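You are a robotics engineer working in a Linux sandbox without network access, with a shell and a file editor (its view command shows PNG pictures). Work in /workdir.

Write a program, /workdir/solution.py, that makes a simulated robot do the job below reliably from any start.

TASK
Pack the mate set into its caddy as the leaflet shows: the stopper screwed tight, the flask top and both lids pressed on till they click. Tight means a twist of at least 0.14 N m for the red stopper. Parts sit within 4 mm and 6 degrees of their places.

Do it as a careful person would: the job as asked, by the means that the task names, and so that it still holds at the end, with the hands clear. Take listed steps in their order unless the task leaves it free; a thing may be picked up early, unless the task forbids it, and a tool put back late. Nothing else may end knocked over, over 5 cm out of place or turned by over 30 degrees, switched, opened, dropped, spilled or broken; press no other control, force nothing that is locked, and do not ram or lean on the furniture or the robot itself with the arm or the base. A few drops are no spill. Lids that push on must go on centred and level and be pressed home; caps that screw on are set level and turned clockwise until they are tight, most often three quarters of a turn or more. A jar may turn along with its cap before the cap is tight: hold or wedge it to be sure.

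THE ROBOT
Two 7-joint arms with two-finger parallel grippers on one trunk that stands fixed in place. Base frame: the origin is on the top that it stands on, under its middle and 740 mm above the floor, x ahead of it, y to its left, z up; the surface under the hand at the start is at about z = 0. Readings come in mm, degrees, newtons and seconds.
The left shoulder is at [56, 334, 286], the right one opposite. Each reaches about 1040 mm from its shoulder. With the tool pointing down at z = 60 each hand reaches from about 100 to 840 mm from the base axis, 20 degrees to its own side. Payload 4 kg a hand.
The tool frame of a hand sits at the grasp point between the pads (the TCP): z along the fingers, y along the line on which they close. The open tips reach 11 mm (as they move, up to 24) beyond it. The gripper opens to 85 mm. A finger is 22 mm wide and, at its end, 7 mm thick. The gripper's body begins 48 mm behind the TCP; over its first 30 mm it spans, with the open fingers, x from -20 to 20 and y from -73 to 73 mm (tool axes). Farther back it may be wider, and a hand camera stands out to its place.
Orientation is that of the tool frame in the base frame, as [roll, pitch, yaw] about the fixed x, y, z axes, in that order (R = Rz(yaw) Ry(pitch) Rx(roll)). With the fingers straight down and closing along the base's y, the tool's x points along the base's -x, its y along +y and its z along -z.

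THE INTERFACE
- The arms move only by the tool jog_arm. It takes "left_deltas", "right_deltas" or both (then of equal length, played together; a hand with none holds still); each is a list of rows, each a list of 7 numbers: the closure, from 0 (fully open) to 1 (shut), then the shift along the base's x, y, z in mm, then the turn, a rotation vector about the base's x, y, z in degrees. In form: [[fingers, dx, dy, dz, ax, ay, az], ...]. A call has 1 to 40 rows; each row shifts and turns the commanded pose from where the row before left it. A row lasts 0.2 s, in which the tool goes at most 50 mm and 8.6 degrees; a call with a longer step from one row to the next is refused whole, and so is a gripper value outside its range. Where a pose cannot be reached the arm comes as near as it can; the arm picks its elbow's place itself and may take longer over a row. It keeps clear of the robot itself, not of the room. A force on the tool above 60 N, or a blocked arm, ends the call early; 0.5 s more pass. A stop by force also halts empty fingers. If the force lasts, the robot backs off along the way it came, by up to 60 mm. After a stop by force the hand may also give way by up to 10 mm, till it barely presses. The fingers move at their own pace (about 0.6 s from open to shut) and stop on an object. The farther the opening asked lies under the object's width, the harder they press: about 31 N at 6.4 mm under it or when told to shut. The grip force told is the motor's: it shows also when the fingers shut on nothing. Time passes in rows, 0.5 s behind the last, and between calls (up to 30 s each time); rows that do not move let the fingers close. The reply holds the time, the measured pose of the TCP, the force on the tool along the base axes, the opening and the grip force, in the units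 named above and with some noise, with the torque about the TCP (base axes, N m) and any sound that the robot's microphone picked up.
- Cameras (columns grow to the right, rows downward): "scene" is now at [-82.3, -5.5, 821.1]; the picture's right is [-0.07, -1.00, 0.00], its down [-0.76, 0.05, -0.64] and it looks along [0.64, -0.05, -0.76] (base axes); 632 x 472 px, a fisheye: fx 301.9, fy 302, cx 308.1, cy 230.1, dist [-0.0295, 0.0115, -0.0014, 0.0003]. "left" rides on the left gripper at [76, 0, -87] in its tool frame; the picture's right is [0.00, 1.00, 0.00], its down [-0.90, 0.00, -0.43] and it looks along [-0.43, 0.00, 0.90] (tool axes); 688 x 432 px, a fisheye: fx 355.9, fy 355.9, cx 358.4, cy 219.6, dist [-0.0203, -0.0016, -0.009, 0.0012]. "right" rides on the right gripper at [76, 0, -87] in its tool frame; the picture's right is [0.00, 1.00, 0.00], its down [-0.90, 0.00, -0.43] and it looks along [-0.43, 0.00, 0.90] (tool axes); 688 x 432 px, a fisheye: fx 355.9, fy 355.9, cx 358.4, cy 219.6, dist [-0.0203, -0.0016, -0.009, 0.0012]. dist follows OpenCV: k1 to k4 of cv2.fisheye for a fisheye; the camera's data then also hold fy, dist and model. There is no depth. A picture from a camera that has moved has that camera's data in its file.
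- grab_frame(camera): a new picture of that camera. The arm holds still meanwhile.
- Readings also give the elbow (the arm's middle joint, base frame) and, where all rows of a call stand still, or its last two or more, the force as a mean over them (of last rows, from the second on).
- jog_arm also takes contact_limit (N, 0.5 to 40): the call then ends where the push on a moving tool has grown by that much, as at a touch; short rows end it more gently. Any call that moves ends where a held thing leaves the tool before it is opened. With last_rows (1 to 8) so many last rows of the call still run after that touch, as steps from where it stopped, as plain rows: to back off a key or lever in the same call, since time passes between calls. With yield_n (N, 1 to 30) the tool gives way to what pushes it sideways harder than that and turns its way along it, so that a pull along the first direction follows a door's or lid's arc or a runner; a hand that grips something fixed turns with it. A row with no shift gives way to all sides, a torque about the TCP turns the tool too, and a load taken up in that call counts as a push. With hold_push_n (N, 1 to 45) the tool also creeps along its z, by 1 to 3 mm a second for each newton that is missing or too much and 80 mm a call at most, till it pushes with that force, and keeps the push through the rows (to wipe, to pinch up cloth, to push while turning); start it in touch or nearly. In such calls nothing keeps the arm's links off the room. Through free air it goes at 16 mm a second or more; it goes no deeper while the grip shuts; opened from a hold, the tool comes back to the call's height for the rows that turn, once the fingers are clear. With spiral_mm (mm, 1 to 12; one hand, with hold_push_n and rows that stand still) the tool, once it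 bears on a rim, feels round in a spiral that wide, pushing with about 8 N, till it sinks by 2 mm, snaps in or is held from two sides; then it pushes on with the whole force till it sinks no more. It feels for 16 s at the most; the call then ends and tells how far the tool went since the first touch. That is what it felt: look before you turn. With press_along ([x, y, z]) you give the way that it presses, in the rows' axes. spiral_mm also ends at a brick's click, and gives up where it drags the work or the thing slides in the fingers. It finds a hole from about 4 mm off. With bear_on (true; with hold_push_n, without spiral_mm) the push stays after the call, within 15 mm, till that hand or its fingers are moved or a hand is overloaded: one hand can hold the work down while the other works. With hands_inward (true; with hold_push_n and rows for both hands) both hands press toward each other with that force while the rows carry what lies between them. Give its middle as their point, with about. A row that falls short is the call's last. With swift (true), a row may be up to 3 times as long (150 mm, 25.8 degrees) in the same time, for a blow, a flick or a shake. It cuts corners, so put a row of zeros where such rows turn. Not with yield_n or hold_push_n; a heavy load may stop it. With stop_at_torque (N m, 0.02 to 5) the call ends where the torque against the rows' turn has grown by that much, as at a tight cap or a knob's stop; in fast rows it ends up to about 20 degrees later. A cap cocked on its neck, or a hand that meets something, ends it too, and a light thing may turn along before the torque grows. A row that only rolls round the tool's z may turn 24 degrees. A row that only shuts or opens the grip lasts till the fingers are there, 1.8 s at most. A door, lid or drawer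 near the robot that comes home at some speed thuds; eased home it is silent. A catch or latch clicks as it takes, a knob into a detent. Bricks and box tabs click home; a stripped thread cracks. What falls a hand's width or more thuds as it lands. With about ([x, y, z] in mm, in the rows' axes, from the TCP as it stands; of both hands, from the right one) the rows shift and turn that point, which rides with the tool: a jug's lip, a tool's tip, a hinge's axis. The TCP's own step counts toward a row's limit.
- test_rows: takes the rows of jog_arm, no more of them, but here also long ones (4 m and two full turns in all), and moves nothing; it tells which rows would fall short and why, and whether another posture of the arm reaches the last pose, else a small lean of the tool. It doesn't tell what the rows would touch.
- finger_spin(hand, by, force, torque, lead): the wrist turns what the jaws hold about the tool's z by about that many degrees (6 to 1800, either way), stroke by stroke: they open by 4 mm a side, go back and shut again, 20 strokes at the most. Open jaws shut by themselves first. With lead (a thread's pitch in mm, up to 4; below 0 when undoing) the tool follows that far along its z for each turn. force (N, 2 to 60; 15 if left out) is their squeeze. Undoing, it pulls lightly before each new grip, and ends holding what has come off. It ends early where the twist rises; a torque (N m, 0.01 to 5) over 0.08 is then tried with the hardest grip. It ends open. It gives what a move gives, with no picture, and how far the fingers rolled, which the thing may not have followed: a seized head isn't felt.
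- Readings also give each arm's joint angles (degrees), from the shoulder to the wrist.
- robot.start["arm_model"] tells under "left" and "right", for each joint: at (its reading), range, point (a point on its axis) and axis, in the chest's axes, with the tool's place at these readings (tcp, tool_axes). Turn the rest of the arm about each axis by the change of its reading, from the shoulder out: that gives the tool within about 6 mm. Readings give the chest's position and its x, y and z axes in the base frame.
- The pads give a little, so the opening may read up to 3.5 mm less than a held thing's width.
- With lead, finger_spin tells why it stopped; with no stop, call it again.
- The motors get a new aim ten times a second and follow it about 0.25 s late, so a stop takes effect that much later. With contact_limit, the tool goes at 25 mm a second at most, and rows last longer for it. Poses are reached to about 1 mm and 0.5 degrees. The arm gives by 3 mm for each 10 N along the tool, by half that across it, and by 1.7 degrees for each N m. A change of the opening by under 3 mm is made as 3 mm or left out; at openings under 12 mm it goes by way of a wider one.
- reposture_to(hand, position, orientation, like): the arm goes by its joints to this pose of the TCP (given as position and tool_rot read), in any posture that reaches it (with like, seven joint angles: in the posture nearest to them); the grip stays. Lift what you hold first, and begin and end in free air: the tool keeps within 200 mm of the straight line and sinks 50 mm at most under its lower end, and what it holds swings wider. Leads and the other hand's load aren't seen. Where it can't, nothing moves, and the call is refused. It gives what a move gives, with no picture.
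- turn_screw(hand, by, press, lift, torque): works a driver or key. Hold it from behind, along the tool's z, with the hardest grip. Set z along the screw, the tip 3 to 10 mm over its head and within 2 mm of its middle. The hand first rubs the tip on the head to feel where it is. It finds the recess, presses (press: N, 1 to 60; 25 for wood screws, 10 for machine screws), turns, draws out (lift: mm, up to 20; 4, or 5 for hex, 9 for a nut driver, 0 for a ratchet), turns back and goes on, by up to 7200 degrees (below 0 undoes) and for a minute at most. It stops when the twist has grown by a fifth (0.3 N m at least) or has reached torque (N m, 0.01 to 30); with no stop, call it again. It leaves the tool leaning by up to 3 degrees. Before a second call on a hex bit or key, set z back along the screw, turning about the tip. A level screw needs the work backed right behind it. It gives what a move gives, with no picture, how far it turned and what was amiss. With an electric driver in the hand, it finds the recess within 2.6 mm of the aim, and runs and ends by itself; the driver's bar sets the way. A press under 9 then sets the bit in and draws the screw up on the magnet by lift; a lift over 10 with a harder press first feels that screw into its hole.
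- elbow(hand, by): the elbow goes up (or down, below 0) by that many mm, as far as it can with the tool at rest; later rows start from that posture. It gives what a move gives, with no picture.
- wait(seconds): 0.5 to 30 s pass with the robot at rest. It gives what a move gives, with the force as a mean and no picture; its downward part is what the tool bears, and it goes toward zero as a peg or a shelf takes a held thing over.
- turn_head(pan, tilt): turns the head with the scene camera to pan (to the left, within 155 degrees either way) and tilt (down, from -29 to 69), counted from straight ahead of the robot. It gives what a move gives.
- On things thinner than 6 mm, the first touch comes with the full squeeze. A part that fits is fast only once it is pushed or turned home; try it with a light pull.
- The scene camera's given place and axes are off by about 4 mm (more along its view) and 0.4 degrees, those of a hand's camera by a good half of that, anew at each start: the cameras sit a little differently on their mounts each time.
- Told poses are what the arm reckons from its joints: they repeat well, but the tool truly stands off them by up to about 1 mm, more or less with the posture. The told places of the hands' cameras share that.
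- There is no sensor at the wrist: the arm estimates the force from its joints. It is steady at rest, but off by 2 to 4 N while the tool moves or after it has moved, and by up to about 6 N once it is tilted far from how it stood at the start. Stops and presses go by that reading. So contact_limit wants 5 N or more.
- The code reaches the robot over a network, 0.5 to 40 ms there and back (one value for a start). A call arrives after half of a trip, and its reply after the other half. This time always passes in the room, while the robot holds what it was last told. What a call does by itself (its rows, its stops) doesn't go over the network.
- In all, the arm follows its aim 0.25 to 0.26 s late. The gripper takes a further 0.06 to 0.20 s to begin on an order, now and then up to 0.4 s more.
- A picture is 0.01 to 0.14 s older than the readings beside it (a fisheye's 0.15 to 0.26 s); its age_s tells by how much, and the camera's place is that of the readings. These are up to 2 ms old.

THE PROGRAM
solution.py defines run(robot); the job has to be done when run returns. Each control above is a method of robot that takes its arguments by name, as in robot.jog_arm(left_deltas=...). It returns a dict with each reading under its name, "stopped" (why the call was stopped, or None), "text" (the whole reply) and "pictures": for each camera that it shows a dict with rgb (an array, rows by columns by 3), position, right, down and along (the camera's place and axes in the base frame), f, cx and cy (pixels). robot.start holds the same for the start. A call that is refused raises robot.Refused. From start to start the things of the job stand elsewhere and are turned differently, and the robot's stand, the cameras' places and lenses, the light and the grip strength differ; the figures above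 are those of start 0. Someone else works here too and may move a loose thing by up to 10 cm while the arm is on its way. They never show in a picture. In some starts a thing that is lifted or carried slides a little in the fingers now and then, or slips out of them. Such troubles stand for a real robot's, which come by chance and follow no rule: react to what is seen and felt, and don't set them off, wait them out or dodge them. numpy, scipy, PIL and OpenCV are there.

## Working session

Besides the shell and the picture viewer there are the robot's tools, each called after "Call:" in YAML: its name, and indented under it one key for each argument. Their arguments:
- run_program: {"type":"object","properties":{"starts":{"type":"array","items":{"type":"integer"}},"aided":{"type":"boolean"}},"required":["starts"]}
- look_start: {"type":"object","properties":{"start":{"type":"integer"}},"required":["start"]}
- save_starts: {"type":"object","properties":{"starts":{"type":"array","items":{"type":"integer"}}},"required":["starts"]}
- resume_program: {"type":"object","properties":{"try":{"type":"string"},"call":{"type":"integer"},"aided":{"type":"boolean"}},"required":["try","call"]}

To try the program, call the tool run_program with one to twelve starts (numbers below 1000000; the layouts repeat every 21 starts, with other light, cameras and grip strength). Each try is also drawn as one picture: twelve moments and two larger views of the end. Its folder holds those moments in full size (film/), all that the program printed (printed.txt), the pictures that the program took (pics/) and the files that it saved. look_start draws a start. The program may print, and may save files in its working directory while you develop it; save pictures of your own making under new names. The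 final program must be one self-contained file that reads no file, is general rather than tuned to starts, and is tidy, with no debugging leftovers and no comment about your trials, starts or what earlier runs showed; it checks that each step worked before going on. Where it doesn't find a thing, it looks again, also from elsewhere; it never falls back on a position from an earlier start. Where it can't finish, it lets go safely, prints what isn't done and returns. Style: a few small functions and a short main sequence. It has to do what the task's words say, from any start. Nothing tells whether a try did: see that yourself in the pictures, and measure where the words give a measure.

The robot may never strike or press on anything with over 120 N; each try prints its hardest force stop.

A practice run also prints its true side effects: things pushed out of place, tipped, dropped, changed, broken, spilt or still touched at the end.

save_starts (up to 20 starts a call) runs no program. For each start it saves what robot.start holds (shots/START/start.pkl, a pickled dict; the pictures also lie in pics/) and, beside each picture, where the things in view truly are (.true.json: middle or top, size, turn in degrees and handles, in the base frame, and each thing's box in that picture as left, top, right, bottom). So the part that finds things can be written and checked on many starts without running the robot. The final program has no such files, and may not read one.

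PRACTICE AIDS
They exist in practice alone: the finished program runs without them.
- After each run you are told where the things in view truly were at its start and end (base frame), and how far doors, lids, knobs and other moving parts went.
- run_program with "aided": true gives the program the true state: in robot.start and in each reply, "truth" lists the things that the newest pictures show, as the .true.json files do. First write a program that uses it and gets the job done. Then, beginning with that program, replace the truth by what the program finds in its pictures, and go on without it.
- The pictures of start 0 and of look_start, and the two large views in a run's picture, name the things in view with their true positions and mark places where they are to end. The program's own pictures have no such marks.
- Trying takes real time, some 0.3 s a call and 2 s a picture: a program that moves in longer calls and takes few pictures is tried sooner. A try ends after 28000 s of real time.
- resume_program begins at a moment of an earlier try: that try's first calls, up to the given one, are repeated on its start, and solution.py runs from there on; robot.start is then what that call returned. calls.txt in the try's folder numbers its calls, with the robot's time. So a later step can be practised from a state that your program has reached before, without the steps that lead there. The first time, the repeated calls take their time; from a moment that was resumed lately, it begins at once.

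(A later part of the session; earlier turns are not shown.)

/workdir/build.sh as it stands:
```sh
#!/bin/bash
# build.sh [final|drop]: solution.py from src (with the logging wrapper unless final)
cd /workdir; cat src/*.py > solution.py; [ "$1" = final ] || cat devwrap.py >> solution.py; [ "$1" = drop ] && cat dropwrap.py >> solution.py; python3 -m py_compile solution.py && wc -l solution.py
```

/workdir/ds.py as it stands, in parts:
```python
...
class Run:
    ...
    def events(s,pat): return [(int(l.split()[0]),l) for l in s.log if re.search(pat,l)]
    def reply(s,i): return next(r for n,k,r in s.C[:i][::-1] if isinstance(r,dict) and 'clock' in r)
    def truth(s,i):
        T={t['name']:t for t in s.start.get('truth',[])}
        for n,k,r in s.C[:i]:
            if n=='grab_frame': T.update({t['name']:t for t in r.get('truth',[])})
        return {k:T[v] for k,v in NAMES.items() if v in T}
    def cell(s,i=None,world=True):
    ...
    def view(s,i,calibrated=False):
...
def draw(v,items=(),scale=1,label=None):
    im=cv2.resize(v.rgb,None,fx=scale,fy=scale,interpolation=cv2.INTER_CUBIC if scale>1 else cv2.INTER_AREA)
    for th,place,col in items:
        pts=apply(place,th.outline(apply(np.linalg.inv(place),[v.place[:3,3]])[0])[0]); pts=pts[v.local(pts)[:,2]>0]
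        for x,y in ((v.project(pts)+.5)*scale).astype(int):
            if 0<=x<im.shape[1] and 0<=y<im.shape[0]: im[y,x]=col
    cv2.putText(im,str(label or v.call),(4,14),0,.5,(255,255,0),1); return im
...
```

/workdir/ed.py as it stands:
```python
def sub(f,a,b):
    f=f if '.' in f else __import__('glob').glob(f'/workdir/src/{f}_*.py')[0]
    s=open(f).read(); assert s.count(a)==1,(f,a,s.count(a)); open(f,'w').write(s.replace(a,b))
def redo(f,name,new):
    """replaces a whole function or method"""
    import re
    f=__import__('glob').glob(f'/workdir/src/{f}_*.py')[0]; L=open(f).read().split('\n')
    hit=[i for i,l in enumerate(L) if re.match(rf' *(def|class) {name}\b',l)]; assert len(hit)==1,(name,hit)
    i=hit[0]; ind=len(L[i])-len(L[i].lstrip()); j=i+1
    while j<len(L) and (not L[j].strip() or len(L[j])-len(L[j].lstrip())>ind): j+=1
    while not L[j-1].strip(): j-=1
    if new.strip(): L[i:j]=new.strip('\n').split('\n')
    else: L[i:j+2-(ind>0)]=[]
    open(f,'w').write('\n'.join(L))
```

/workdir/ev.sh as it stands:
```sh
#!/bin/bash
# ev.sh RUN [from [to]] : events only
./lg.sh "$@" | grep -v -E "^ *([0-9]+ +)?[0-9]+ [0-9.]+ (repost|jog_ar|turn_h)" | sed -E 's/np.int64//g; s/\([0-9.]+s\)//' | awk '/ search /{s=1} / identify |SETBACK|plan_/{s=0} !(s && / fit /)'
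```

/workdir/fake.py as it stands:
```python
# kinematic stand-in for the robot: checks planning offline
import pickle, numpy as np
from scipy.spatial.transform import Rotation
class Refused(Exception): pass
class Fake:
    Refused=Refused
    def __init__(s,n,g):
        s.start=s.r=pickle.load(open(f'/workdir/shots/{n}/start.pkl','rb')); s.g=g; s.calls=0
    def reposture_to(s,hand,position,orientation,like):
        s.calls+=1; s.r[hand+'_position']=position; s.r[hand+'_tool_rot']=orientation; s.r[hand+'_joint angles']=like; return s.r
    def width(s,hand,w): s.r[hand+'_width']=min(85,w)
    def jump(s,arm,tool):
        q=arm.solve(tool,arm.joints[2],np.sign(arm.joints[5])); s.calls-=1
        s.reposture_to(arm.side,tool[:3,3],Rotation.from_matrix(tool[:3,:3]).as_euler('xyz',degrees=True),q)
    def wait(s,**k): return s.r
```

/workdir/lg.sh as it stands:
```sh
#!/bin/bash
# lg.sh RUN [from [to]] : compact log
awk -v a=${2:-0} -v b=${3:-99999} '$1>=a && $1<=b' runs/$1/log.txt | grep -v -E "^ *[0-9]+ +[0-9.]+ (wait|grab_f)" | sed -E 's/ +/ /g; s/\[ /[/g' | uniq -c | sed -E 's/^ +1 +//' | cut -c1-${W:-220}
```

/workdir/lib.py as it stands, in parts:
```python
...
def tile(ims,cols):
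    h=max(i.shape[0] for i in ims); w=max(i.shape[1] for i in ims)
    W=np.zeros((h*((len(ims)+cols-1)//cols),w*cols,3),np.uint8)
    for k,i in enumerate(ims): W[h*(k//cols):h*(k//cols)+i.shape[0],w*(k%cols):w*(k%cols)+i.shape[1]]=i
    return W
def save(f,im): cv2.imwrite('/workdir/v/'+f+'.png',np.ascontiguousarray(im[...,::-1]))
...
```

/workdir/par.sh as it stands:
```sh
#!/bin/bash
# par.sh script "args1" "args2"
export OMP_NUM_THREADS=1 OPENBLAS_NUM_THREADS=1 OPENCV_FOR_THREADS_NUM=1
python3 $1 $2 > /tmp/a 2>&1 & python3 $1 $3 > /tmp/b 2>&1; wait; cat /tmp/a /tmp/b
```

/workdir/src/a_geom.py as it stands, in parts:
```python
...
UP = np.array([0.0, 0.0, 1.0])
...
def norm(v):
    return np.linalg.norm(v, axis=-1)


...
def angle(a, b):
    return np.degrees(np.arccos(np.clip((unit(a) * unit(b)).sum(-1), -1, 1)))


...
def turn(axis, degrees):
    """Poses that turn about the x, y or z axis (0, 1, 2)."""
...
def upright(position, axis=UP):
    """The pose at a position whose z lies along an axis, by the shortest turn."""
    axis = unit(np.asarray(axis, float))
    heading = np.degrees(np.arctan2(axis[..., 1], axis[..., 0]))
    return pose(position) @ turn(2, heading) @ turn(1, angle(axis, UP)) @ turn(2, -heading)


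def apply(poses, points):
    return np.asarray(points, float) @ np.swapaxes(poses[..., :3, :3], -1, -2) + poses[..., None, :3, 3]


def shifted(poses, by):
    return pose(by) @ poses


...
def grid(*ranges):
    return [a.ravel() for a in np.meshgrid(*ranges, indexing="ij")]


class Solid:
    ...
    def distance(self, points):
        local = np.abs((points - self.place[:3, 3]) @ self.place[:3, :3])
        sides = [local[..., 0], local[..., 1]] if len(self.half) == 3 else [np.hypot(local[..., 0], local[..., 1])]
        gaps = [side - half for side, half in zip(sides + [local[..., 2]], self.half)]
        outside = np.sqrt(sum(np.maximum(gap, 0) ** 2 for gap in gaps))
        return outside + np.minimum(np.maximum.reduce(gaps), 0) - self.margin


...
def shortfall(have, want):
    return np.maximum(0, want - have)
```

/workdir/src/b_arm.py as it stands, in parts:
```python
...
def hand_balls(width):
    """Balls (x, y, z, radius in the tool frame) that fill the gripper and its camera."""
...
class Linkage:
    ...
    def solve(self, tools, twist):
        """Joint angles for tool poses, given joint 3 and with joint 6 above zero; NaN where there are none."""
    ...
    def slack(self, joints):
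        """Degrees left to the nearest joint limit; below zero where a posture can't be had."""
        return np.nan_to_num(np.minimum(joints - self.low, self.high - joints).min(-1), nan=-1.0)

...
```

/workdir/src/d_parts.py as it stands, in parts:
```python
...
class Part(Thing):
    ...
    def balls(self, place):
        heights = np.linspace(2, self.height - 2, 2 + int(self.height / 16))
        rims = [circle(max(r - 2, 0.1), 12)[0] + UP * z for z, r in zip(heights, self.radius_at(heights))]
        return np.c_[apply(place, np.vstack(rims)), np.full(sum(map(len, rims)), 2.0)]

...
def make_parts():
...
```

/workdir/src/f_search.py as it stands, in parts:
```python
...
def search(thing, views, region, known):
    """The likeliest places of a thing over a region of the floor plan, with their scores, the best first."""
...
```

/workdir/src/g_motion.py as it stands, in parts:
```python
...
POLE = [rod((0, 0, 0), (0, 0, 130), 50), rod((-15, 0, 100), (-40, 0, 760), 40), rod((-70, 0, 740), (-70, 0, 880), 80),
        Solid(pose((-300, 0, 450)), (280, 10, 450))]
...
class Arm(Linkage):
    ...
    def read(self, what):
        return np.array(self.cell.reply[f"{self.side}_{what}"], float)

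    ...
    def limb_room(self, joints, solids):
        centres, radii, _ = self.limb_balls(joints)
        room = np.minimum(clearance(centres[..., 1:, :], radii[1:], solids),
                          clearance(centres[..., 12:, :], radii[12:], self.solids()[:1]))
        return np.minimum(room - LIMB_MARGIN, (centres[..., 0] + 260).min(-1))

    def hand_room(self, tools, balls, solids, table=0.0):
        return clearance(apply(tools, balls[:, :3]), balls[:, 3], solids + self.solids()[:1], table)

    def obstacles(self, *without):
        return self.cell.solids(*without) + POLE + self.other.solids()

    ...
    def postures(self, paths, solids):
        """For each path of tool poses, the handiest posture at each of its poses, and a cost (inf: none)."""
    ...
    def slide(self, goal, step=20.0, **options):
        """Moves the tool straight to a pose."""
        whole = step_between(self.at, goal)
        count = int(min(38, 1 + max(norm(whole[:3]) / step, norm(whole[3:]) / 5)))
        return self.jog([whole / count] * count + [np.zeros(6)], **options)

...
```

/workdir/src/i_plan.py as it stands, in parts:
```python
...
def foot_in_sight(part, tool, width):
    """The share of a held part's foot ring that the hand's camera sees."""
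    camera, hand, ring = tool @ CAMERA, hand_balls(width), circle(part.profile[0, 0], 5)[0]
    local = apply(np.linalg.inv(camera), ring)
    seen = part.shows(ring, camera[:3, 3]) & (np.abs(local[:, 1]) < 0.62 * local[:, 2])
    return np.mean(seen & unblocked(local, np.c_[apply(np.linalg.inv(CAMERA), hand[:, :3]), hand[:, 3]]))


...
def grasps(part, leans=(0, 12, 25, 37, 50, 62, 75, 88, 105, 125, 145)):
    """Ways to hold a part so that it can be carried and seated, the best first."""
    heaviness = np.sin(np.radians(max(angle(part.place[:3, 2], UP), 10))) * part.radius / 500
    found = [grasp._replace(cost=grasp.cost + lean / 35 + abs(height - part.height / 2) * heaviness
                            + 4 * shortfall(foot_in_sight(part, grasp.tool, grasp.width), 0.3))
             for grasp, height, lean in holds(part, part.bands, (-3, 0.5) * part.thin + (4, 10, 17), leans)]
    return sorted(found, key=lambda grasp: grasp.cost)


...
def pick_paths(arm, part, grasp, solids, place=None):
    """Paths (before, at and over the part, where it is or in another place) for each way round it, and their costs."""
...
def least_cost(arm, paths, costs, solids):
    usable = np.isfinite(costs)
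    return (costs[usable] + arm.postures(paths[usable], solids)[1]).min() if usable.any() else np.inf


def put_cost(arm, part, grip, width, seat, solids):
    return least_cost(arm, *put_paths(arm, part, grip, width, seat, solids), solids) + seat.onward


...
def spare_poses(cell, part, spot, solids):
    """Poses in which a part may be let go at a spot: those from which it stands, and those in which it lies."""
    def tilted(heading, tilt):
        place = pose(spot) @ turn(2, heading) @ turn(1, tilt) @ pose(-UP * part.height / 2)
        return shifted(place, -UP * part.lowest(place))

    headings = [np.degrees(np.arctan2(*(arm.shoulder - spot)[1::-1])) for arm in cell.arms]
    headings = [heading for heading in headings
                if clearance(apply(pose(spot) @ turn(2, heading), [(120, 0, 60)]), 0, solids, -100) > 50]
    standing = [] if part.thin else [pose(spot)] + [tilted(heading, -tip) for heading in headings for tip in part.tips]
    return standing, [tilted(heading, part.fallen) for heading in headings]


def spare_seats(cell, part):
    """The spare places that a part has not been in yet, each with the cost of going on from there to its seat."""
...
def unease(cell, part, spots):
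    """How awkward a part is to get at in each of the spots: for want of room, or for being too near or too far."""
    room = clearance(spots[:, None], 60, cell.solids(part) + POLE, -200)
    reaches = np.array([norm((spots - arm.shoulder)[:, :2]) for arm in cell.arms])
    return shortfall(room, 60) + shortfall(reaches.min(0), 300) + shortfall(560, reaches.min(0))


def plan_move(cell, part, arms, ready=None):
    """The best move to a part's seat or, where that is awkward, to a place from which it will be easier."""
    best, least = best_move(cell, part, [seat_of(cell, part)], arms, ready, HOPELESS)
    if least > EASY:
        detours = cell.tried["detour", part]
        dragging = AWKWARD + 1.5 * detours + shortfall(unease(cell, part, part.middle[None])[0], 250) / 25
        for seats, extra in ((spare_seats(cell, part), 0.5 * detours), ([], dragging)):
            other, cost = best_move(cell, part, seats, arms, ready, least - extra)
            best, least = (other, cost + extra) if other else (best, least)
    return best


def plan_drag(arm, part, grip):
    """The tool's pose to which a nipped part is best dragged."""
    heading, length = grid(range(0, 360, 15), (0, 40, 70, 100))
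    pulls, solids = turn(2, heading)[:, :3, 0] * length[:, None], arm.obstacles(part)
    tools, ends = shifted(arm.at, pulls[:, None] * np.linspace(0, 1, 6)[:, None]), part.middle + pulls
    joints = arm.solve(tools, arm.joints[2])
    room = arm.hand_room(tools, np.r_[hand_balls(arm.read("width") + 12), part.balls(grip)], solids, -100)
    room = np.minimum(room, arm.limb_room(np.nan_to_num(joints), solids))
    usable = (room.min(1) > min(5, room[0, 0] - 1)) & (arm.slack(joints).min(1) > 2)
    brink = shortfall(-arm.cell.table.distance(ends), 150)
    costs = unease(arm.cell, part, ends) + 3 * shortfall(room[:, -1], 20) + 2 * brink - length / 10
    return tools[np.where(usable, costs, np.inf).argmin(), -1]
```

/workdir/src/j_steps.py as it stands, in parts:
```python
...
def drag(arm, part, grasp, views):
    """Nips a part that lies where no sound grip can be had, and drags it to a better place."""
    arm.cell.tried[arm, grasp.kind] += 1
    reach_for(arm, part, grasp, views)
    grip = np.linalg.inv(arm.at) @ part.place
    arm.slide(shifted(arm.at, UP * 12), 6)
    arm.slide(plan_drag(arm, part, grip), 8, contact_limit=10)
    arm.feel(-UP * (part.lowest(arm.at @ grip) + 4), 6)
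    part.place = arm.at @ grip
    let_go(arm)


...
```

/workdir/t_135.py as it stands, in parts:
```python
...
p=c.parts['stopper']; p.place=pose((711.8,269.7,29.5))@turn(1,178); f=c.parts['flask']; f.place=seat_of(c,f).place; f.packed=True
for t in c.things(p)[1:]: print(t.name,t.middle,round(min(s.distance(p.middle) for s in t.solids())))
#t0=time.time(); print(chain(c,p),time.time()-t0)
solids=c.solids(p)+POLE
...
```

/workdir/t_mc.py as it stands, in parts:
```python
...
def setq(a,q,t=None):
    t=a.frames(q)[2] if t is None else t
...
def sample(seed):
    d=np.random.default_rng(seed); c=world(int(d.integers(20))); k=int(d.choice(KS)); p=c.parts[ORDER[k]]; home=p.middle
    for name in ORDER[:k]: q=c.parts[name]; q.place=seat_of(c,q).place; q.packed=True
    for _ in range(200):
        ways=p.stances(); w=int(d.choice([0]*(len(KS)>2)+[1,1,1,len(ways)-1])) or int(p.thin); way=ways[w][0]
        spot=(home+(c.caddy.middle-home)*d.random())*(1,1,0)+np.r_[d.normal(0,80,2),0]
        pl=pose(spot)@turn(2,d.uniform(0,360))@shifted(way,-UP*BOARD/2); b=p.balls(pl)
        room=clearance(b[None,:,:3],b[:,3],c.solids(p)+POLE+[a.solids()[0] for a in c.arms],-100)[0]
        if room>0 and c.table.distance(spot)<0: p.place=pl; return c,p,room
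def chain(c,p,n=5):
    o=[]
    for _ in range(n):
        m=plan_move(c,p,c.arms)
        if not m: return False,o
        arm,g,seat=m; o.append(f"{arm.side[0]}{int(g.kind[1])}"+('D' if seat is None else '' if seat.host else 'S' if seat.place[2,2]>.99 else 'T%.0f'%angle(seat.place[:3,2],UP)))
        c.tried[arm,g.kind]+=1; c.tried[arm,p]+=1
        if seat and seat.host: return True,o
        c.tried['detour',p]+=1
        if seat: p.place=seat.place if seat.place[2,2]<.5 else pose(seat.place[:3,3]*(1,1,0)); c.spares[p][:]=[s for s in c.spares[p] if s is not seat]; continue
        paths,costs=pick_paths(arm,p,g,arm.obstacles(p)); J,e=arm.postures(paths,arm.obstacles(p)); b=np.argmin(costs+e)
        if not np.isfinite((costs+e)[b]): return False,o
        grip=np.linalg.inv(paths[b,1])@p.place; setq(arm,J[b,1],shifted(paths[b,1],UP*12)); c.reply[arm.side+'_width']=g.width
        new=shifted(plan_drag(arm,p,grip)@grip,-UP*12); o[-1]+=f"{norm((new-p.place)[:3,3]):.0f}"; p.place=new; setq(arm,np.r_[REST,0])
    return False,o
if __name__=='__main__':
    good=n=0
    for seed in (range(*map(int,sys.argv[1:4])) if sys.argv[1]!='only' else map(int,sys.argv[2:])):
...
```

```bash
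cd /workdir; cat > t_b2.py <<'E'
exec(open('bench.py').read())
R=Run('035_start127'); ims=[]
for i,l in R.events('measure_grip brush'):
    if i not in (695,698,762,771,775,785): continue
    v=R.view(i); c=R.cell(i); p=c.parts['brush']; T=R.truth(i)['brush']
    print(i,T)
    g=np.array(re.search(r'grip \[([^]]*)\]',l)[1].split(),float); m=np.array(re.search(r'tilted \S+ \[([^]]*)\]',l)[1].split(),float)
    foot=apply(v.tool,[g])[0]; pl=upright(foot,m-foot)
    im=draw(v,[(p,pl,(255,0,0))],2); ims.append(im[:,500:950])
save('a',tile(ims,6)[::1,::1])
im=tile(ims,6); save('a',cv2.resize(im,None,fx=.7,fy=.7,interpolation=cv2.INTER_AREA))
E
python3 t_b2.py | cut -c1-250
```

```text
695 {'name': 'straw brush', 'centre': [541.0, -266.0, 158.0], 'size': [12.0, 12.0, 150.0], 'yaw': -170.0, 'tilt': 9, 'foot_top_z': [83.0, 233.0]}
698 {'name': 'straw brush', 'centre': [544.0, -264.0, 131.0], 'size': [12.0, 12.0, 150.0], 'yaw': -170.0, 'tilt': 8, 'foot_top_z': [55.0, 206.0]}
762 {'name': 'straw brush', 'centre': [471.0, -374.0, 60.0], 'size': [12.0, 12.0, 150.0], 'yaw': 154.0, 'tilt': 93, 'foot_top_z': [47.0, 72.0]}
771 {'name': 'straw brush', 'centre': [544.0, -262.0, 128.0], 'size': [12.0, 12.0, 150.0], 'yaw': 101.0, 'tilt': 2, 'foot_top_z': [52.0, 203.0]}
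775 {'name': 'straw brush', 'centre': [545.0, -260.0, 121.0], 'size': [12.0, 12.0, 150.0], 'yaw': 100.0, 'tilt': 2, 'foot_top_z': [46.0, 196.0]}
785 {'name': 'straw brush', 'centre': [545.0, -261.0, 131.0], 'size': [12.0, 12.0, 150.0], 'yaw': 105.0, 'tilt': 3, 'foot_top_z': [55.0, 206.0]}
```

View /workdir/v/a.png

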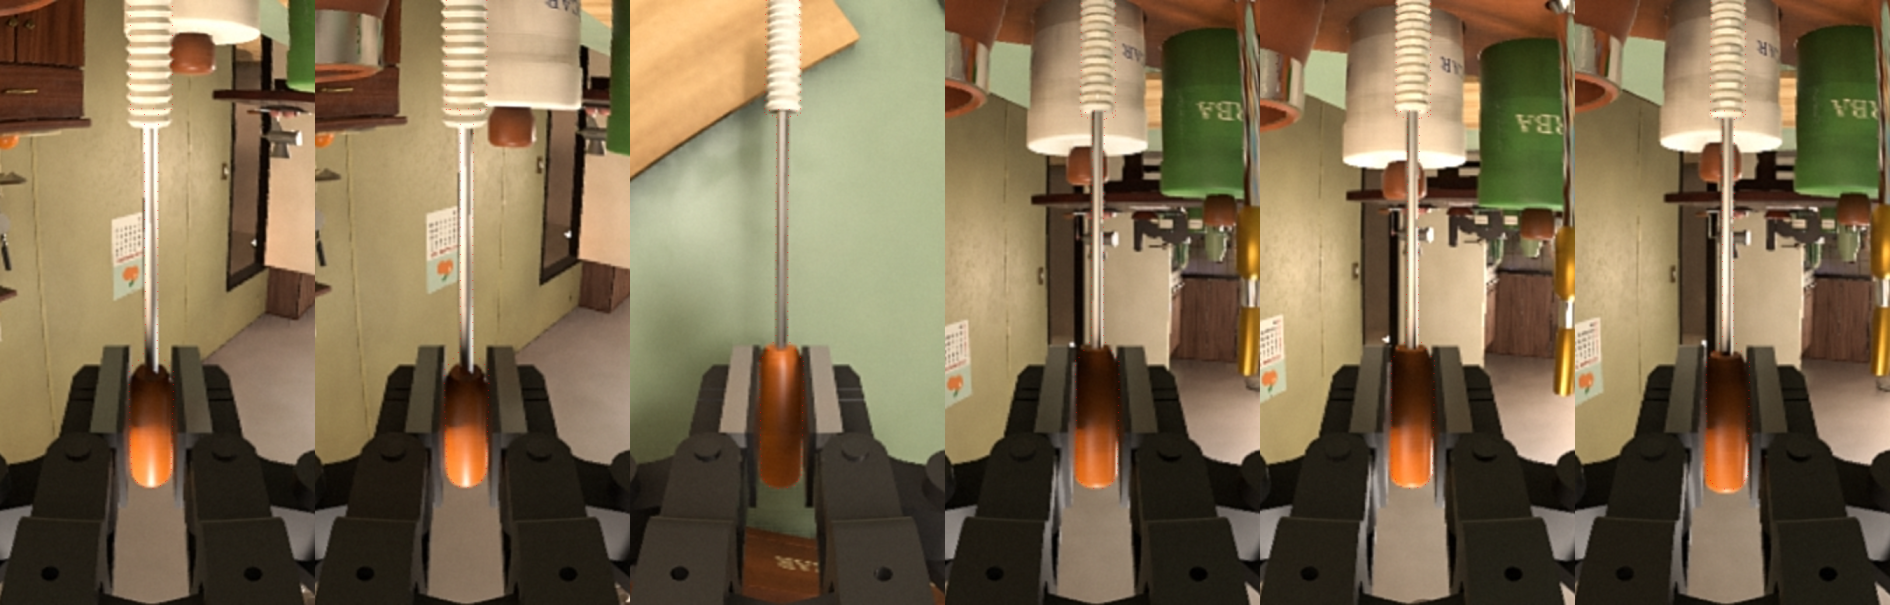

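```bash
cd /workdir; cat > t_b3.py <<'E'
exec(open('bench.py').read())
for p in make_parts():
    if not p.thin: continue
    p.place=turn(1,90); seen={}
    for g in grasps(p): seen.setdefault((int(g.kind[1]),int(g.kind[2])),[]).append((g.cost,foot_in_sight(p,g.tool,g.width)))
    print(p.name,*[f"{k}: c{v[0][0]:.1f} s{v[0][1]:.2f}/{max(x[1] for x in v):.2f}" for k,v in sorted(seen.items())],sep='\n  ')
E
python3 t_b3.py; grep -h -E "measure_grip (brush|straw)" runs/03[45]*/log.txt | grep -v -E "grip \[ *-?[0-9]\.|grip \[ *-?[12][0-9]\." | head -0; for r in 035_start128 035_start129 035_start132 035_start133; do W=150 ./ev.sh $r | grep -E "plan_move (brush|straw)|SETBACK the (brush|straw)|seen_at_seat (brush|straw)" | cut -c1-90 | tail -12; echo; done
```

```text
straw
  (0, 0): c1.1 s0.62/0.62
  (12, 0): c1.5 s0.62/0.62
  (12, 180): c1.5 s0.62/0.62
  (25, 0): c1.8 s0.62/0.62
  (25, 180): c1.8 s0.62/0.62
  (37, 0): c2.5 s0.38/0.38
  (37, 180): c2.2 s0.62/0.62
  (50, 0): c2.6 s0.62/0.62
  (50, 180): c2.6 s0.62/0.62
  (62, 0): c2.9 s0.62/0.62
  (62, 180): c4.1 s0.00/0.00
  (75, 0): c3.3 s0.62/0.62
  (75, 180): c4.5 s0.00/0.00
  (88, 0): c4.9 s0.00/0.00
  (88, 180): c4.9 s0.00/0.00
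  (105, 0): c5.4 s0.00/0.00
  (105, 180): c5.4 s0.00/0.00
  (125, 0): c5.9 s0.00/0.00
  (125, 180): c5.9 s0.00/0.00
  (145, 0): c6.6 s0.00/0.00
  (145, 180): c6.8 s0.38/1.00
brush
  (0, 0): c0.9 s0.62/0.62
  (12, 0): c1.3 s0.62/0.62
  (12, 180): c1.3 s0.62/0.62
  (25, 0): c1.7 s0.62/0.62
  (25, 180): c1.7 s0.62/0.62
  (37, 0): c2.8 s0.38/0.38
  (37, 180): c2.1 s0.62/0.62
  (50, 0): c2.5 s0.62/0.62
  (50, 180): c2.6 s0.62/0.62
  (62, 0): c2.9 s0.62/0.62
  (62, 180): c4.1 s0.00/0.00
  (75, 0): c3.4 s0.62/0.62
  (75, 180): c4.6 s0.00/0.00
  (88, 0): c5.0 s0.00/0.00
  (88, 180): c5.0 s0.00/0.00
  (105, 0): c5.4 s0.00/0.00
  (105, 180): c5.4 s0.00/0.00
  (125, 0): c5.9 s0.00/0.00
  (125, 180): c5.9 s0.00/0.00
  (145, 0): c6.5 s0.00/0.00
  (145, 180): c6.8 s0.38/1.00
495 1027.1 plan_move straw right (12, 180) h134 cost 1.1 
504 1043.3 plan_move straw right (12, 0) h134 cost 1.1 
529 1081.5 seen_at_seat straw True True [493.3 209.9 96.7] T1 err[-0.7 0.9 0.7] t0 like 0.
529 1081.5 plan_move brush right (12, 0) h134 cost 0.8 
539 1101.0 plan_move brush right (12, 0) h134 cost 0.8 
554 1124.2 SETBACK the brush slipped out of the fingers
573 1159.8 plan_move brush left (75, 0) h134 cost 5.7 
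583 1207.7 SETBACK the brush isn't where it was
630 1293.2 plan_move brush right (50, 0) h135 cost 3.5 
654 1369.2 plan_move brush right (62, 0) h139 cost 4.6 
681 1419.4 seen_at_seat brush True True [536.2 170.3 89.6] T1 err[-1.8 -0.7 2.6] t0 like 0

694 1337.5 SETBACK the straw slipped out of the fingers
714 1372.1 plan_move straw right (75, 0) h125 cost 5.5 
726 1422.0 plan_move straw right (75, 0) h128 cost 4.4 
754 1471.5 seen_at_seat straw True True [556.8 -196.8 96.7] T1 err[-0.2 1.2 0.7] t0 like 0
754 1471.5 plan_move brush right (0, 0) h134 cost 0.5 
763 1490.1 plan_move brush right (0, 0) h134 cost 0.5 
787 1525.7 seen_at_seat brush True False [547.4 -253.3 87.6] T3 err[1.4 -0.3 0.6] t3 like 
787 1525.7 SETBACK the brush doesn't seem to sit right
787 1525.7 plan_move brush right (0, 0) h134 cost 0.5 
796 1541.3 seen_at_seat brush True False [547.3 -253.1 87.9] T3 err[1.3 -0.1 0.9] t3 like 
796 1541.3 plan_move brush right (0, 0) h134 cost 0.5 
819 1571.3 seen_at_seat brush True True [541.8 -255.3 89.5] T1 err[-0.2 -0.3 2.5] t1 like 

798 1589.6 plan_move brush right (62, 0) h139 cost 4.6 
825 1638.0 seen_at_seat brush True False [560.8 -253.8 88.2] T4 err[-1.2 -0.8 1.2] t4 like
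825 1638.0 SETBACK the brush doesn't seem to sit right
825 1638.0 plan_move brush left (25, 180) h143 cost 1.3 
835 1660.7 seen_at_seat brush True False [560.3 -253.5 88.3] T5 err[-1.7 -0.5 1.3] t4 like
835 1660.7 plan_move brush left (25, 0) h135 cost 1.2 
861 1701.3 seen_at_seat brush False False [559.8 -257.5 88.2] T0 err[-2.2 3.5 1.2] t5 like
861 1701.3 SETBACK the brush doesn't seem to sit right
863 1705.1 plan_move brush left (25, 180) h135 cost 1.2 
871 1714.6 seen_at_seat brush True False [561.6 -261.3 87. ] T5 err[-0.4 -0.3 -0. ] t5 lik
871 1714.6 plan_move brush left (25, 180) h133 cost 1.3 
895 1750.1 seen_at_seat brush True True [558.7 -257. 88.5] T1 err[-0.3 -1. 1.5] t1 like 0.

610 1252.7 plan_move straw right (75, 180) h125 cost 6.7 
637 1301.9 seen_at_seat straw True False [473.3 -52. 96.2] T3 err[-1.7 1. 0.2] t0 like 0.4
637 1301.9 SETBACK the straw doesn't seem to sit right
637 1301.9 plan_move straw left (0, 0) h134 cost 0.8 
651 1331.2 seen_at_seat straw True True [474.8 -53.8 96.9] T0 err[-0.2 -0.8 0.9] t0 like 0
651 1331.2 plan_move brush right (0, 0) h134 cost 0.5 
661 1354.0 plan_move brush right (0, 0) h134 cost 0.5 
676 1379.6 SETBACK the brush slipped out of the fingers
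691 1402.0 plan_move brush left (0, 0) h134 cost 0.5 
701 1422.9 seen_at_seat brush True False [445.3 -110.2 87. ] T5 err[0.3 -0.2 0. ] t5 like 
701 1422.9 plan_move brush left (0, 0) h134 cost 0.5 
724 1455.4 seen_at_seat brush True True [450.8 -107.4 87.6] T1 err[-0.2 0.6 0.6] t1 like 0
```

```bash
cd /workdir; cat > /tmp/e.py <<'E'
exec(open('ed.py').read())
sub('i','''                            + 4 * shortfall(foot_in_sight(part, grasp.tool, grasp.width), 0.3))''','''                            + (4 + 11 * part.thin) * shortfall(foot_in_sight(part, grasp.tool, grasp.width), 0.3))''')
E
python3 /tmp/e.py; awk 'length>120{print FILENAME": "FNR}' src/*.py; python3 t_135.py 2>&1 | head -0; sed -i 's/^#t0=time/t0=time/; /^solids=c.solids/,$d' t_135.py; python3 t_135.py | tail -1;  ./par.sh sim.py "6" "10"; KS="[8,9]" ./par.sh t_mc.py "0 16 2" "1 16 2"
```

```text
(False, ['l165D0', 'l165D0', 'l165D0', 'l165D0', 'l165D0']) 53.3371856212616
== 6
The mate set is packed.
clock 1006 real 71 cpu 66 calls 570 pics 99 MB 138
== 10
The mate set is packed.
clock 957 real 81 cpu 76 calls 526 pics 92 MB 133
ok   0 brush T90 at [275.   8.] room 43 dcad 137 dcol 387 l62 22s
ok   2 straw T90 at [659. 278.] room 25 dcad 201 dcol 601 l62 24s
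ok   4 brush T90 at [455. 210.] room 1 dcad 25 dcol 412 r75 30s
ok   6 brush T90 at [507. 651.] room 8 dcad 333 dcol 550 l75 26s
ok   8 straw T90 at [471. 541.] room 6 dcad 196 dcol 462 l90D100 l62 51s
ok   10 brush T90 at [550. 102.] room 25 dcad 31 dcol 541 l75 23s
ok   12 straw T90 at [315. 360.] room 99 dcad 166 dcol 256 l37 20s
ok   14 brush T90 at [427. 379.] room 99 dcad 454 dcol 370 l75T90 r37 35s
8 of 8
ok   1 brush T90 at [ 90. 220.] room 18 dcad 299 dcol 114 r110D100 r75 43s
ok   3 straw T90 at [636. 223.] room 60 dcad 144 dcol 586 l75 23s
ok   5 brush T90 at [653. 338.] room 15 dcad 193 dcol 593 l88 25s
ok   7 brush T90 at [467. 165.] room 39 dcad 50 dcol 439 l37 23s
ok   9 brush T90 at [620. 464.] room 99 dcad 151 dcol 577 l88 28s
ok   11 straw T90 at [452. 124.] room 53 dcad 77 dcol 443 r62 25s
ok   13 brush T90 at [294.  77.] room 6 dcad 109 dcol 345 r75 23s
ok   15 brush T90 at [626. 406.] room 22 dcad 134 dcol 571 l75 23s
8 of 8
```

```bash
cd /workdir; cat > /tmp/e.py <<'E'
exec(open('ed.py').read())
redo('i','plan_drag','''
def plan_drag(arm, part, grip):
    """The tool's poses between which a nipped part is best dragged; a short one may be lifted over its neighbours."""
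    heading, length, lift = grid(range(0, 360, 15), (0, 40, 70, 100), (12, 70) if part.height < 60 else (12,))
    pulls, solids = turn(2, heading)[:, :3, 0] * length[:, None], arm.obstacles(part)
    tools = shifted(arm.at, np.outer(lift, UP)[:, None] + pulls[:, None] * np.linspace(0, 1, 6)[:, None])
    joints, ends = arm.solve(tools, arm.joints[2]), part.middle + pulls
    room = arm.hand_room(tools, np.r_[hand_balls(arm.read("width") + 12), part.balls(grip)], solids, -100)
    room = np.minimum(room, arm.limb_room(np.nan_to_num(joints), solids))
    usable = (room.min(1) > min(5, room[0, 0] - 1)) & (arm.slack(joints).min(1) > 2)
    brink = shortfall(-arm.cell.table.distance(ends), 150)
    costs = unease(arm.cell, part, ends) + 3 * shortfall(room[:, -1], 20) + 2 * brink + lift - length / 10
    return tools[np.where(usable, costs, np.inf).argmin(), ::5]
''')
sub('j','''    arm.slide(shifted(arm.at, UP * 12), 6)
    arm.slide(plan_drag(arm, part, grip), 8, contact_limit=10)
''','''    lifted, moved = plan_drag(arm, part, grip)
    arm.slide(lifted, 6)
    arm.slide(moved, 8, contact_limit=10)
''')
sub('t_mc.py','''setq(arm,J[b,1],shifted(paths[b,1],UP*12))''','''setq(arm,J[b,1],paths[b,1])''')
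sub('t_mc.py','''new=shifted(plan_drag(arm,p,grip)@grip,-UP*12); o[-1]+=f"{norm((new-p.place)[:3,3]):.0f}"''','''new=plan_drag(arm,p,grip)[1]@grip; o[-1]+='^'*int(new[2,3]-p.place[2,3]>20); new[2,3]=p.place[2,3]; o[-1]+=f"{norm((new-p.place)[:3,3]):.0f}"''')
E
python3 /tmp/e.py; python3 t_135.py | tail -1; KS="[1,2,5,6]" ./par.sh t_mc.py "100 160 2" "101 160 2"
```

```text
(False, ['l165D0', 'l165D0', 'l165D0', 'l165D0', 'l165D0']) 50.180803537368774
Still running in the background as job /tmp/bash_jobs.1000/c6e2e6e62664 (pid 12814).
```

```bash
cd /workdir; cat > t_135b.py <<'E'
exec(open('t_135.py').read().split('t0=time')[0].split('for t in c.things')[0])
arm,g,seat=plan_move(c,p,c.arms)
paths,costs=pick_paths(arm,p,g,arm.obstacles(p)); J,e=arm.postures(paths,arm.obstacles(p)); b=np.argmin(costs+e)
grip=np.linalg.inv(paths[b,1])@p.place; setq(arm,J[b,1],paths[b,1]); c.reply[arm.side+'_width']=g.width
src=open('src/i_plan.py').read(); exec(src[src.index('def plan_drag'):].replace('    return tools','    globals().update(locals())\n    return tools'))
plan_drag(arm,p,grip)
for k in np.argsort(np.where(usable,costs,1e3+costs))[:40:2]: print(heading[k],length[k],lift[k],usable[k],room[k].round(),costs[k].round(),brink[k].round())
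E
python3 t_135b.py
```

```text
0 0 12 True [5. 5. 5. 5. 5. 5.] 278.0 16.0
45 0 12 True [5. 5. 5. 5. 5. 5.] 278.0 16.0
90 0 12 True [5. 5. 5. 5. 5. 5.] 278.0 16.0
75 0 12 True [5. 5. 5. 5. 5. 5.] 278.0 16.0
180 0 12 True [5. 5. 5. 5. 5. 5.] 278.0 16.0
225 0 12 True [5. 5. 5. 5. 5. 5.] 278.0 16.0
150 0 12 True [5. 5. 5. 5. 5. 5.] 278.0 16.0
135 0 12 True [5. 5. 5. 5. 5. 5.] 278.0 16.0
300 0 12 True [5. 5. 5. 5. 5. 5.] 278.0 16.0
345 0 12 True [5. 5. 5. 5. 5. 5.] 278.0 16.0
270 0 12 True [5. 5. 5. 5. 5. 5.] 278.0 16.0
255 0 12 True [5. 5. 5. 5. 5. 5.] 278.0 16.0
120 0 70 True [13. 13. 13. 13. 13. 13.] 313.0 16.0
165 0 70 True [13. 13. 13. 13. 13. 13.] 313.0 16.0
210 0 70 True [13. 13. 13. 13. 13. 13.] 313.0 16.0
195 0 70 True [13. 13. 13. 13. 13. 13.] 313.0 16.0
240 0 70 True [13. 13. 13. 13. 13. 13.] 313.0 16.0
285 0 70 True [13. 13. 13. 13. 13. 13.] 313.0 16.0
330 0 70 True [13. 13. 13. 13. 13. 13.] 313.0 16.0
315 0 70 True [13. 13. 13. 13. 13. 13.] 313.0 16.0
```

```bash
cd /workdir; cat >> t_135b.py <<'E'
print()
for k in np.flatnonzero((lift==70)&(length==100))[::2]: print(heading[k],usable[k],room[k].round(),costs[k].round(),brink[k].round(),unease(c,p,ends[k][None]).round(),arm.slack(joints[k]).min().round())
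E
python3 t_135b.py | tail -12; cat /tmp/a /tmp/b
```

```text
0 False [13.  7.  5.  5.  8. 16.] 385.0 16.0 [283.] -1.0
30 False [13.  7.  6.  5.  7. 10.] 503.0 66.0 [281.] -1.0
60 False [13.  9. 10. 12. 14. 16.] 510.0 102.0 [234.] -1.0
90 True [13. 11. 13. 16. 21. 30.] 451.0 116.0 [160.] 25.0
120 True [13. 15. 17. 23. 29. 36.] 387.0 102.0 [122.] 29.0
150 True [13. 18. 12. 13. 13. 17.] 315.0 66.0 [114.] 29.0
180 False [ 13.  11.  -7. -16. -26. -29.] 375.0 16.0 [135.] 29.0
210 False [ 13.   6. -13. -26. -29. -28.] 355.0 0.0 [151.] 29.0
240 False [ 13.   7.  -8. -27. -32. -25.] 360.0 0.0 [164.] 29.0
270 False [13. 11.  1. -3. -5.  3.] 306.0 0.0 [195.] 28.0
300 False [ 13.   5.  -8. -12. -15. -15.] 450.0 0.0 [284.] -1.0
330 False [ 13.   7.  -7.  -9. -15. -13.] 464.0 0.0 [304.] -1.0
ok   108 white lid T144 at [577. 172.] room 9 dcad 22 dcol 540 l205D100 l145T144 r105T55 l0 42s
ok   110 white lid T144 at [859. 392.] room 99 dcad 314 dcol 801 l110D100 l88T55 r0 30s
ok   114 green lid T180 at [687. 133.] room 99 dcad 204 dcol 657 l145T144 r88T55 r0 25s
FAIL 116 stopper T180 at [ 440. -264.] room 60 dcad 159 dcol 386 r180D70 r180D40 r165D40 l165D40 r165D40 40s
ok   120 white lid T144 at [538. 157.] room 41 dcad 222 dcol 509 l145T144 r105T55 r0 29s
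ok   124 white lid T180 at [396. 252.] room 38 dcad 61 dcol 345 r145T144 l125T144 l105T55 r0 57s
ok   134 white lid T144 at [444.  53.] room 14 dcad 28 dcol 474 r145T144 l105T55 l0 32s
ok   138 green lid T144 at [350.  56.] room 72 dcad 101 dcol 399 r145T144 l145T144 r105T55 l0 65s
ok   144 white lid T144 at [668.  22.] room 61 dcad 86 dcol 682 r205D100 l105T55 r0 36s
ok   101 white lid T180 at [ 479. -138.] room 76 dcad 98 dcol 461 r145T144 r105T55 r0 32s
ok   105 green lid T180 at [386. 138.] room 94 dcad 120 dcol 378 l145T144 r88T55 r0 24s
ok   107 green lid T144 at [410. 173.] room 52 dcad 67 dcol 384 l145T144 r88T55 l0 24s
ok   109 green lid T180 at [752. 338.] room 49 dcad 196 dcol 692 l205D100 r145T144 l88T55 l0 40s
ok   115 green lid T144 at [177. 227.] room 0 dcad 225 dcol 155 r180D100 r145T144 l145T144 r105T55 l0 56s
ok   117 white lid T180 at [459. 136.] room 41 dcad 64 dcol 444 l145T144 r88T55 l0 28s
ok   119 white lid T144 at [566. 435.] room 98 dcad 119 dcol 517 l145T144 r105T55 l0 29s
ok   123 green lid T144 at [809. 343.] room 88 dcad 301 dcol 749 l205D70 l155D100 l105T55 r12 41s
ok   141 green lid T144 at [ 56. 147.] room 33 dcad 449 dcol 184 r150D70 r155D40 l125T144 l105T55 l0 74s
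```

```bash
cd /workdir; cat > /tmp/e.py <<'E'
exec(open('ed.py').read())
sub('i','''    costs = unease(arm.cell, part, ends) + 3 * shortfall(room[:, -1], 20) + 2 * brink + lift - length / 10
''','''    costs = unease(arm.cell, part, ends) + 3 * shortfall(room[:, -1], 20) + 2 * brink + lift + 100 * (length == 0)
    costs -= length / 10
''')
E
python3 /tmp/e.py; cat > t_116.py <<'E'
exec(open('t_mc.py').read().split("if __name__=='__main__':\n    good")[0])
KS=[1,2,5,6]
c,p,room=sample(116)
print([(s.place[:3,3].round(),round(angle(s.place[:3,2],UP)),round(s.onward,1)) for s in spare_seats(c,p)])
solids=c.solids(p)+POLE
for g in grasps(p):
    if g.kind[1]<120: continue
    for a in c.arms:
        paths,costs=pick_paths(a,p,g,solids)
        if np.isfinite(costs).any(): print(g.kind,round(g.cost,1),a.side,costs.min().round(1),round(least_cost(a,paths,costs,solids),1),round(min(put_cost(a,p,np.linalg.inv(g.tool),g.width,s,solids) for s in spare_seats(c,p)),1))
E
python3 t_116.py; cat /tmp/a /tmp/b | grep -E "FAIL|of"
```

```text
[(array([ 582., -344.,    0.]), 0, np.float64(3.4)), (array([ 594., -212.,    0.]), 0, np.float64(3.5)), (array([ 510., -104.,    0.]), 0, np.float64(3.5)), (array([588., 292.,   0.]), 0, np.float64(3.6)), (array([360.,  76.,   0.]), 0, np.float64(3.6)), (array([570., 160.,   0.]), 0, np.float64(3.7)), (array([318., 202.,   0.]), 0, np.float64(3.8)), (array([ 604., -222.,   18.]), 90, np.float64(7.2)), (array([ 591., -355.,   18.]), 90, np.float64(7.2)), (array([ 608., -209.,   18.]), 90, np.float64(7.5)), (array([523., -97.,  18.]), 90, np.float64(7.5)), (array([602., 291.,  18.]), 90, np.float64(7.7))]
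('stopper', np.int64(145), np.int64(0)) 6.3 left 3.5 6.4 inf
('stopper', np.int64(145), np.int64(0)) 6.3 right 3.5 4.1 inf
('stopper', np.int64(145), np.int64(180)) 6.3 left 3.5 6.4 inf
('stopper', np.int64(145), np.int64(180)) 6.3 right 3.5 4.6 inf
FAIL 116 stopper T180 at [ 440. -264.] room 60 dcad 159 dcol 386 r180D70 r180D40 r165D40 l165D40 r165D40 40s
```

```bash
cd /workdir; kill -- -$(cat /tmp/bash_jobs.1000/c6e2e6e62664/pid) 2>/dev/null; cat > /tmp/e.py <<'E'
exec(open('ed.py').read())
sub('i','''    headings = [np.degrees(np.arctan2(*(arm.shoulder - spot)[1::-1])) for arm in cell.arms]
''','''    headings = [np.degrees(np.arctan2(*(arm.shoulder - spot)[1::-1])) for arm in cell.arms]
    if angle(part.place[:3, 2], UP) > 120:
        headings += [headings[0] - 60, headings[1] + 60]
''')
sub('t_mc.py',"d.choice([0]*(len(KS)>2)+[1,1,1,len(ways)-1])","d.choice([len(ways)-1] if os.environ.get('OVER') else [0]*(len(KS)>2)+[1,1,1,len(ways)-1])")
E
python3 /tmp/e.py; python3 t_116.py; python3 t_135.py | tail -1
```

```text
[(array([ 582., -344.,    0.]), 0, np.float64(3.4)), (array([ 594., -212.,    0.]), 0, np.float64(3.5)), (array([ 510., -104.,    0.]), 0, np.float64(3.5)), (array([588., 292.,   0.]), 0, np.float64(3.6)), (array([360.,  76.,   0.]), 0, np.float64(3.6)), (array([570., 160.,   0.]), 0, np.float64(3.7)), (array([318., 202.,   0.]), 0, np.float64(3.8)), (array([ 598., -198.,   18.]), 90, np.float64(7.0)), (array([ 590., -332.,   18.]), 90, np.float64(7.0)), (array([511., -90.,  18.]), 90, np.float64(7.1)), (array([310., 214.,  18.]), 90, np.float64(7.1)), (array([573., 146.,  18.]), 90, np.float64(7.1)), (array([ 604., -222.,   18.]), 90, np.float64(7.2)), (array([ 591., -355.,   18.]), 90, np.float64(7.2)), (array([ 577., -357.,   18.]), 90, np.float64(7.2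)), (array([ 590., -226.,   18.]), 90, np.float64(7.4)), (array([ 608., -209.,   18.]), 90, np.float64(7.5)), (array([523., -97.,  18.]), 90, np.float64(7.5)), (array([602., 291.,  18.]), 90, np.float64(7.7)), (array([583., 306.,  18.]), 90, np.float64(7.8))]
('stopper', np.int64(145), np.int64(0)) 6.3 left 3.5 6.4 11.7
('stopper', np.int64(145), np.int64(0)) 6.3 right 3.5 4.1 10.6
('stopper', np.int64(145), np.int64(180)) 6.3 left 3.5 6.4 13.4
('stopper', np.int64(145), np.int64(180)) 6.3 right 3.5 4.6 inf
(False, ['l165D^100']) 31.663407802581787
```

```bash
cd /workdir; OVER=1 KS="[1,2]" timeout 560 ./par.sh t_mc.py "200 224 2" "201 224 2"
```

```text
ok   200 flask top T180 at [454.  37.] room 1 dcad 30 dcol 490 l145T90 r88 37s
FAIL 202 stopper T180 at [ 493. -423.] room 45 dcad 86 dcol 443 r180D100 r180D40 r165D70 r165D70 r180D70 48s
ok   204 flask top T180 at [541. 147.] room 48 dcad 88 dcol 514 r125T90 l75 27s
ok   206 flask top T180 at [820. 313.] room 99 dcad 158 dcol 761 l105T90 r50 30s
ok   208 flask top T180 at [941. 189.] room 94 dcad 370 dcol 893 l125T90 l37 26s
ok   210 flask top T180 at [ 495. -193.] room 64 dcad 107 dcol 456 r145T90 l37 30s
ok   212 flask top T180 at [430. -48.] room 22 dcad 83 dcol 465 r125T90 r37 30s
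ok   214 stopper T180 at [ 536. -127.] room 16 dcad 33 dcol 517 r180D100 l180D100 r180D70 r145T90 l62 43s
ok   216 flask top T180 at [696. 299.] room 40 dcad 69 dcol 637 l125T90 l37 28s
ok   218 flask top T180 at [454. 129.] room 12 dcad 41 dcol 442 r125T90 l75 34s
ok   220 flask top T180 at [ 562. -339.] room 99 dcad 269 dcol 502 r125T90 r37 35s
FAIL 222 stopper T180 at [639.  84.] room 99 dcad 118 dcol 629 l165D70 r180D40 l180D40 r180D40 l180D40 54s
10 of 12
ok   201 flask top T180 at [547. -75.] room 7 dcad 35 dcol 550 r125T90 l37 29s
FAIL 203 flask top T180 at [ 726. -222.] room 24 dcad 53 dcol 675 r165D^100 49s
ok   205 flask top T180 at [888. 335.] room 99 dcad 226 dcol 828 l150D100 l105T90 r50 41s
FAIL 207 stopper T180 at [573. 306.] room 12 dcad 30 dcol 514 l180D100 l180D40 l165D40 l165D40 l180D40 44s
ok   209 stopper T180 at [544. 102.] room 48 dcad 133 dcol 535 l180D40 l145T90 r88 27s
FAIL 211 stopper T180 at [ 492. -384.] room 30 dcad 48 dcol 435 r180D100 r180D100 r165D100 r165D100 r180D100 45s
ok   213 flask top T180 at [ 577. -637.] room 99 dcad 276 dcol 601 r125T90 r75 34s
ok   215 flask top T180 at [911.  86.] room 76 dcad 370 dcol 886 l125T90 l37 28s
ok   217 flask top T180 at [414. 202.] room 4 dcad 33 dcol 377 l145T90 l75 32s
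ok   219 flask top T180 at [735. 250.] room 63 dcad 92 dcol 680 l125T90 l75 31s
ok   221 stopper T180 at [ 511. -241.] room 2 dcad 17 dcol 460 r180D100 r145T90 r62 34s
ok   223 flask top T180 at [ 672. -360.] room 21 dcad 50 dcol 613 r145T90 r75 40s
9 of 12
```

```bash
cd /workdir; cat > /tmp/e.py <<'E'
exec(open('ed.py').read())
redo('i','plan_drag','''
def plan_drag(arm, part, grip):
    """The tool's poses between which a nipped part is best dragged; a short one may be lifted over its neighbours."""
    heading, length, lift = grid(range(0, 360, 15), (0, 40, 70, 100), (0, 60) if part.height < 60 else (0,))
    pulls, solids = turn(2, heading)[:, :3, 0] * length[:, None], arm.obstacles(part)
    heights = 12 + np.outer(lift, (1, 1, 1, 1, 1, 1, 0))
    tools = shifted(arm.at, heights[..., None] * UP + pulls[:, None] * np.r_[np.linspace(0, 1, 6), 1][:, None])
    joints, ends = arm.solve(tools, arm.joints[2]), part.middle + pulls
    room = arm.hand_room(tools, np.r_[hand_balls(arm.read("width") + 12), part.balls(grip)], solids, -100)
    room = np.minimum(room, arm.limb_room(np.nan_to_num(joints), solids))
    usable = (room.min(1) > min(5, room[0, 0] - 1)) & (arm.slack(joints).min(1) > 2)
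    risk = lift + 3 * shortfall(room[:, -1], 20) + 2 * shortfall(-arm.cell.table.distance(ends), 150)
    costs = unease(arm.cell, part, ends) + risk + 100 * (length == 0) - length / 10
    return tools[np.where(usable, costs, np.inf).argmin(), ::5]
''')
sub('i','AWKWARD + 1.5 * detours','AWKWARD + 3 * detours')
E
python3 /tmp/e.py; OVER=1 KS="[1,2]" timeout 560 ./par.sh t_mc.py "only 202 222 214 203" "only 207 211 209 221"; python3 t_135.py | tail -1
```

```text
FAIL 202 stopper T180 at [ 493. -423.] room 45 dcad 86 dcol 443 r180D100 r180D40 r165D70 r165D70 r180D70 51s
FAIL 222 stopper T180 at [639.  84.] room 99 dcad 118 dcol 629 l165D70 r180D40 l180D40 r180D40 l180D40 52s
ok   214 stopper T180 at [ 536. -127.] room 16 dcad 33 dcol 517 r180D100 l180D100 r145T90 l62 37s
ok   203 flask top T180 at [ 726. -222.] room 24 dcad 53 dcol 675 r165D100 l145T90 l88 54s
2 of 4
ok   207 stopper T180 at [573. 306.] room 12 dcad 30 dcol 514 l180D100 l180D40 r145T90 r88 37s
FAIL 211 stopper T180 at [ 492. -384.] room 30 dcad 48 dcol 435 r180D100 r180D100 r165D100 r165D100 r180D100 52s
ok   209 stopper T180 at [544. 102.] room 48 dcad 133 dcol 535 l180D40 l145T90 r88 27s
ok   221 stopper T180 at [ 511. -241.] room 2 dcad 17 dcol 460 r180D100 r145T90 r62 32s
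3 of 4
(False, ['l165D0', 'l165D0', 'l165D0', 'l165D0', 'l165D0']) 68.28066921234131
```

```bash
cd /workdir; sed -i 's/headings += \[headings\[0\] - 60, headings\[1\] + 60\]/headings += [headings[0] - 90, headings[0] + 180, headings[1] + 90]/' src/i_plan.py; OVER=1 KS="[1,2]" timeout 560 ./par.sh t_mc.py "only 202 222 214 203" "only 207 211 209 221"
```

```text
ok   202 stopper T180 at [ 493. -423.] room 45 dcad 86 dcol 443 r180D100 r145T90 r75 31s
ok   222 stopper T180 at [639.  84.] room 99 dcad 118 dcol 629 l165D70 r180D40 l180D40 r145T90 r50 47s
ok   214 stopper T180 at [ 536. -127.] room 16 dcad 33 dcol 517 r180D100 l180D100 r180D70 r145T90 l88 49s
ok   203 flask top T180 at [ 726. -222.] room 24 dcad 53 dcol 675 r165D100 r145T90 r75 42s
4 of 4
ok   207 stopper T180 at [573. 306.] room 12 dcad 30 dcol 514 l180D100 l180D40 l145T90 l88 37s
ok   211 stopper T180 at [ 492. -384.] room 30 dcad 48 dcol 435 r180D100 r145T90 r75 30s
ok   209 stopper T180 at [544. 102.] room 48 dcad 133 dcol 535 l180D40 l145T90 r88 32s
ok   221 stopper T180 at [ 511. -241.] room 2 dcad 17 dcol 460 r180D100 r145T90 r37 33s
4 of 4
```

```bash
cd /workdir; awk 'length>120{print FILENAME": "FNR}' src/*.py; ./par.sh sim.py "6" "10"; rm -rf old/src_036; cp -r src old/src_036; ./build.sh drop
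```

```text
== 6
The mate set is packed.
clock 1006 real 65 cpu 61 calls 570 pics 99 MB 139
== 10
The mate set is packed.
clock 957 real 72 cpu 69 calls 526 pics 92 MB 134
2010 solution.py
```

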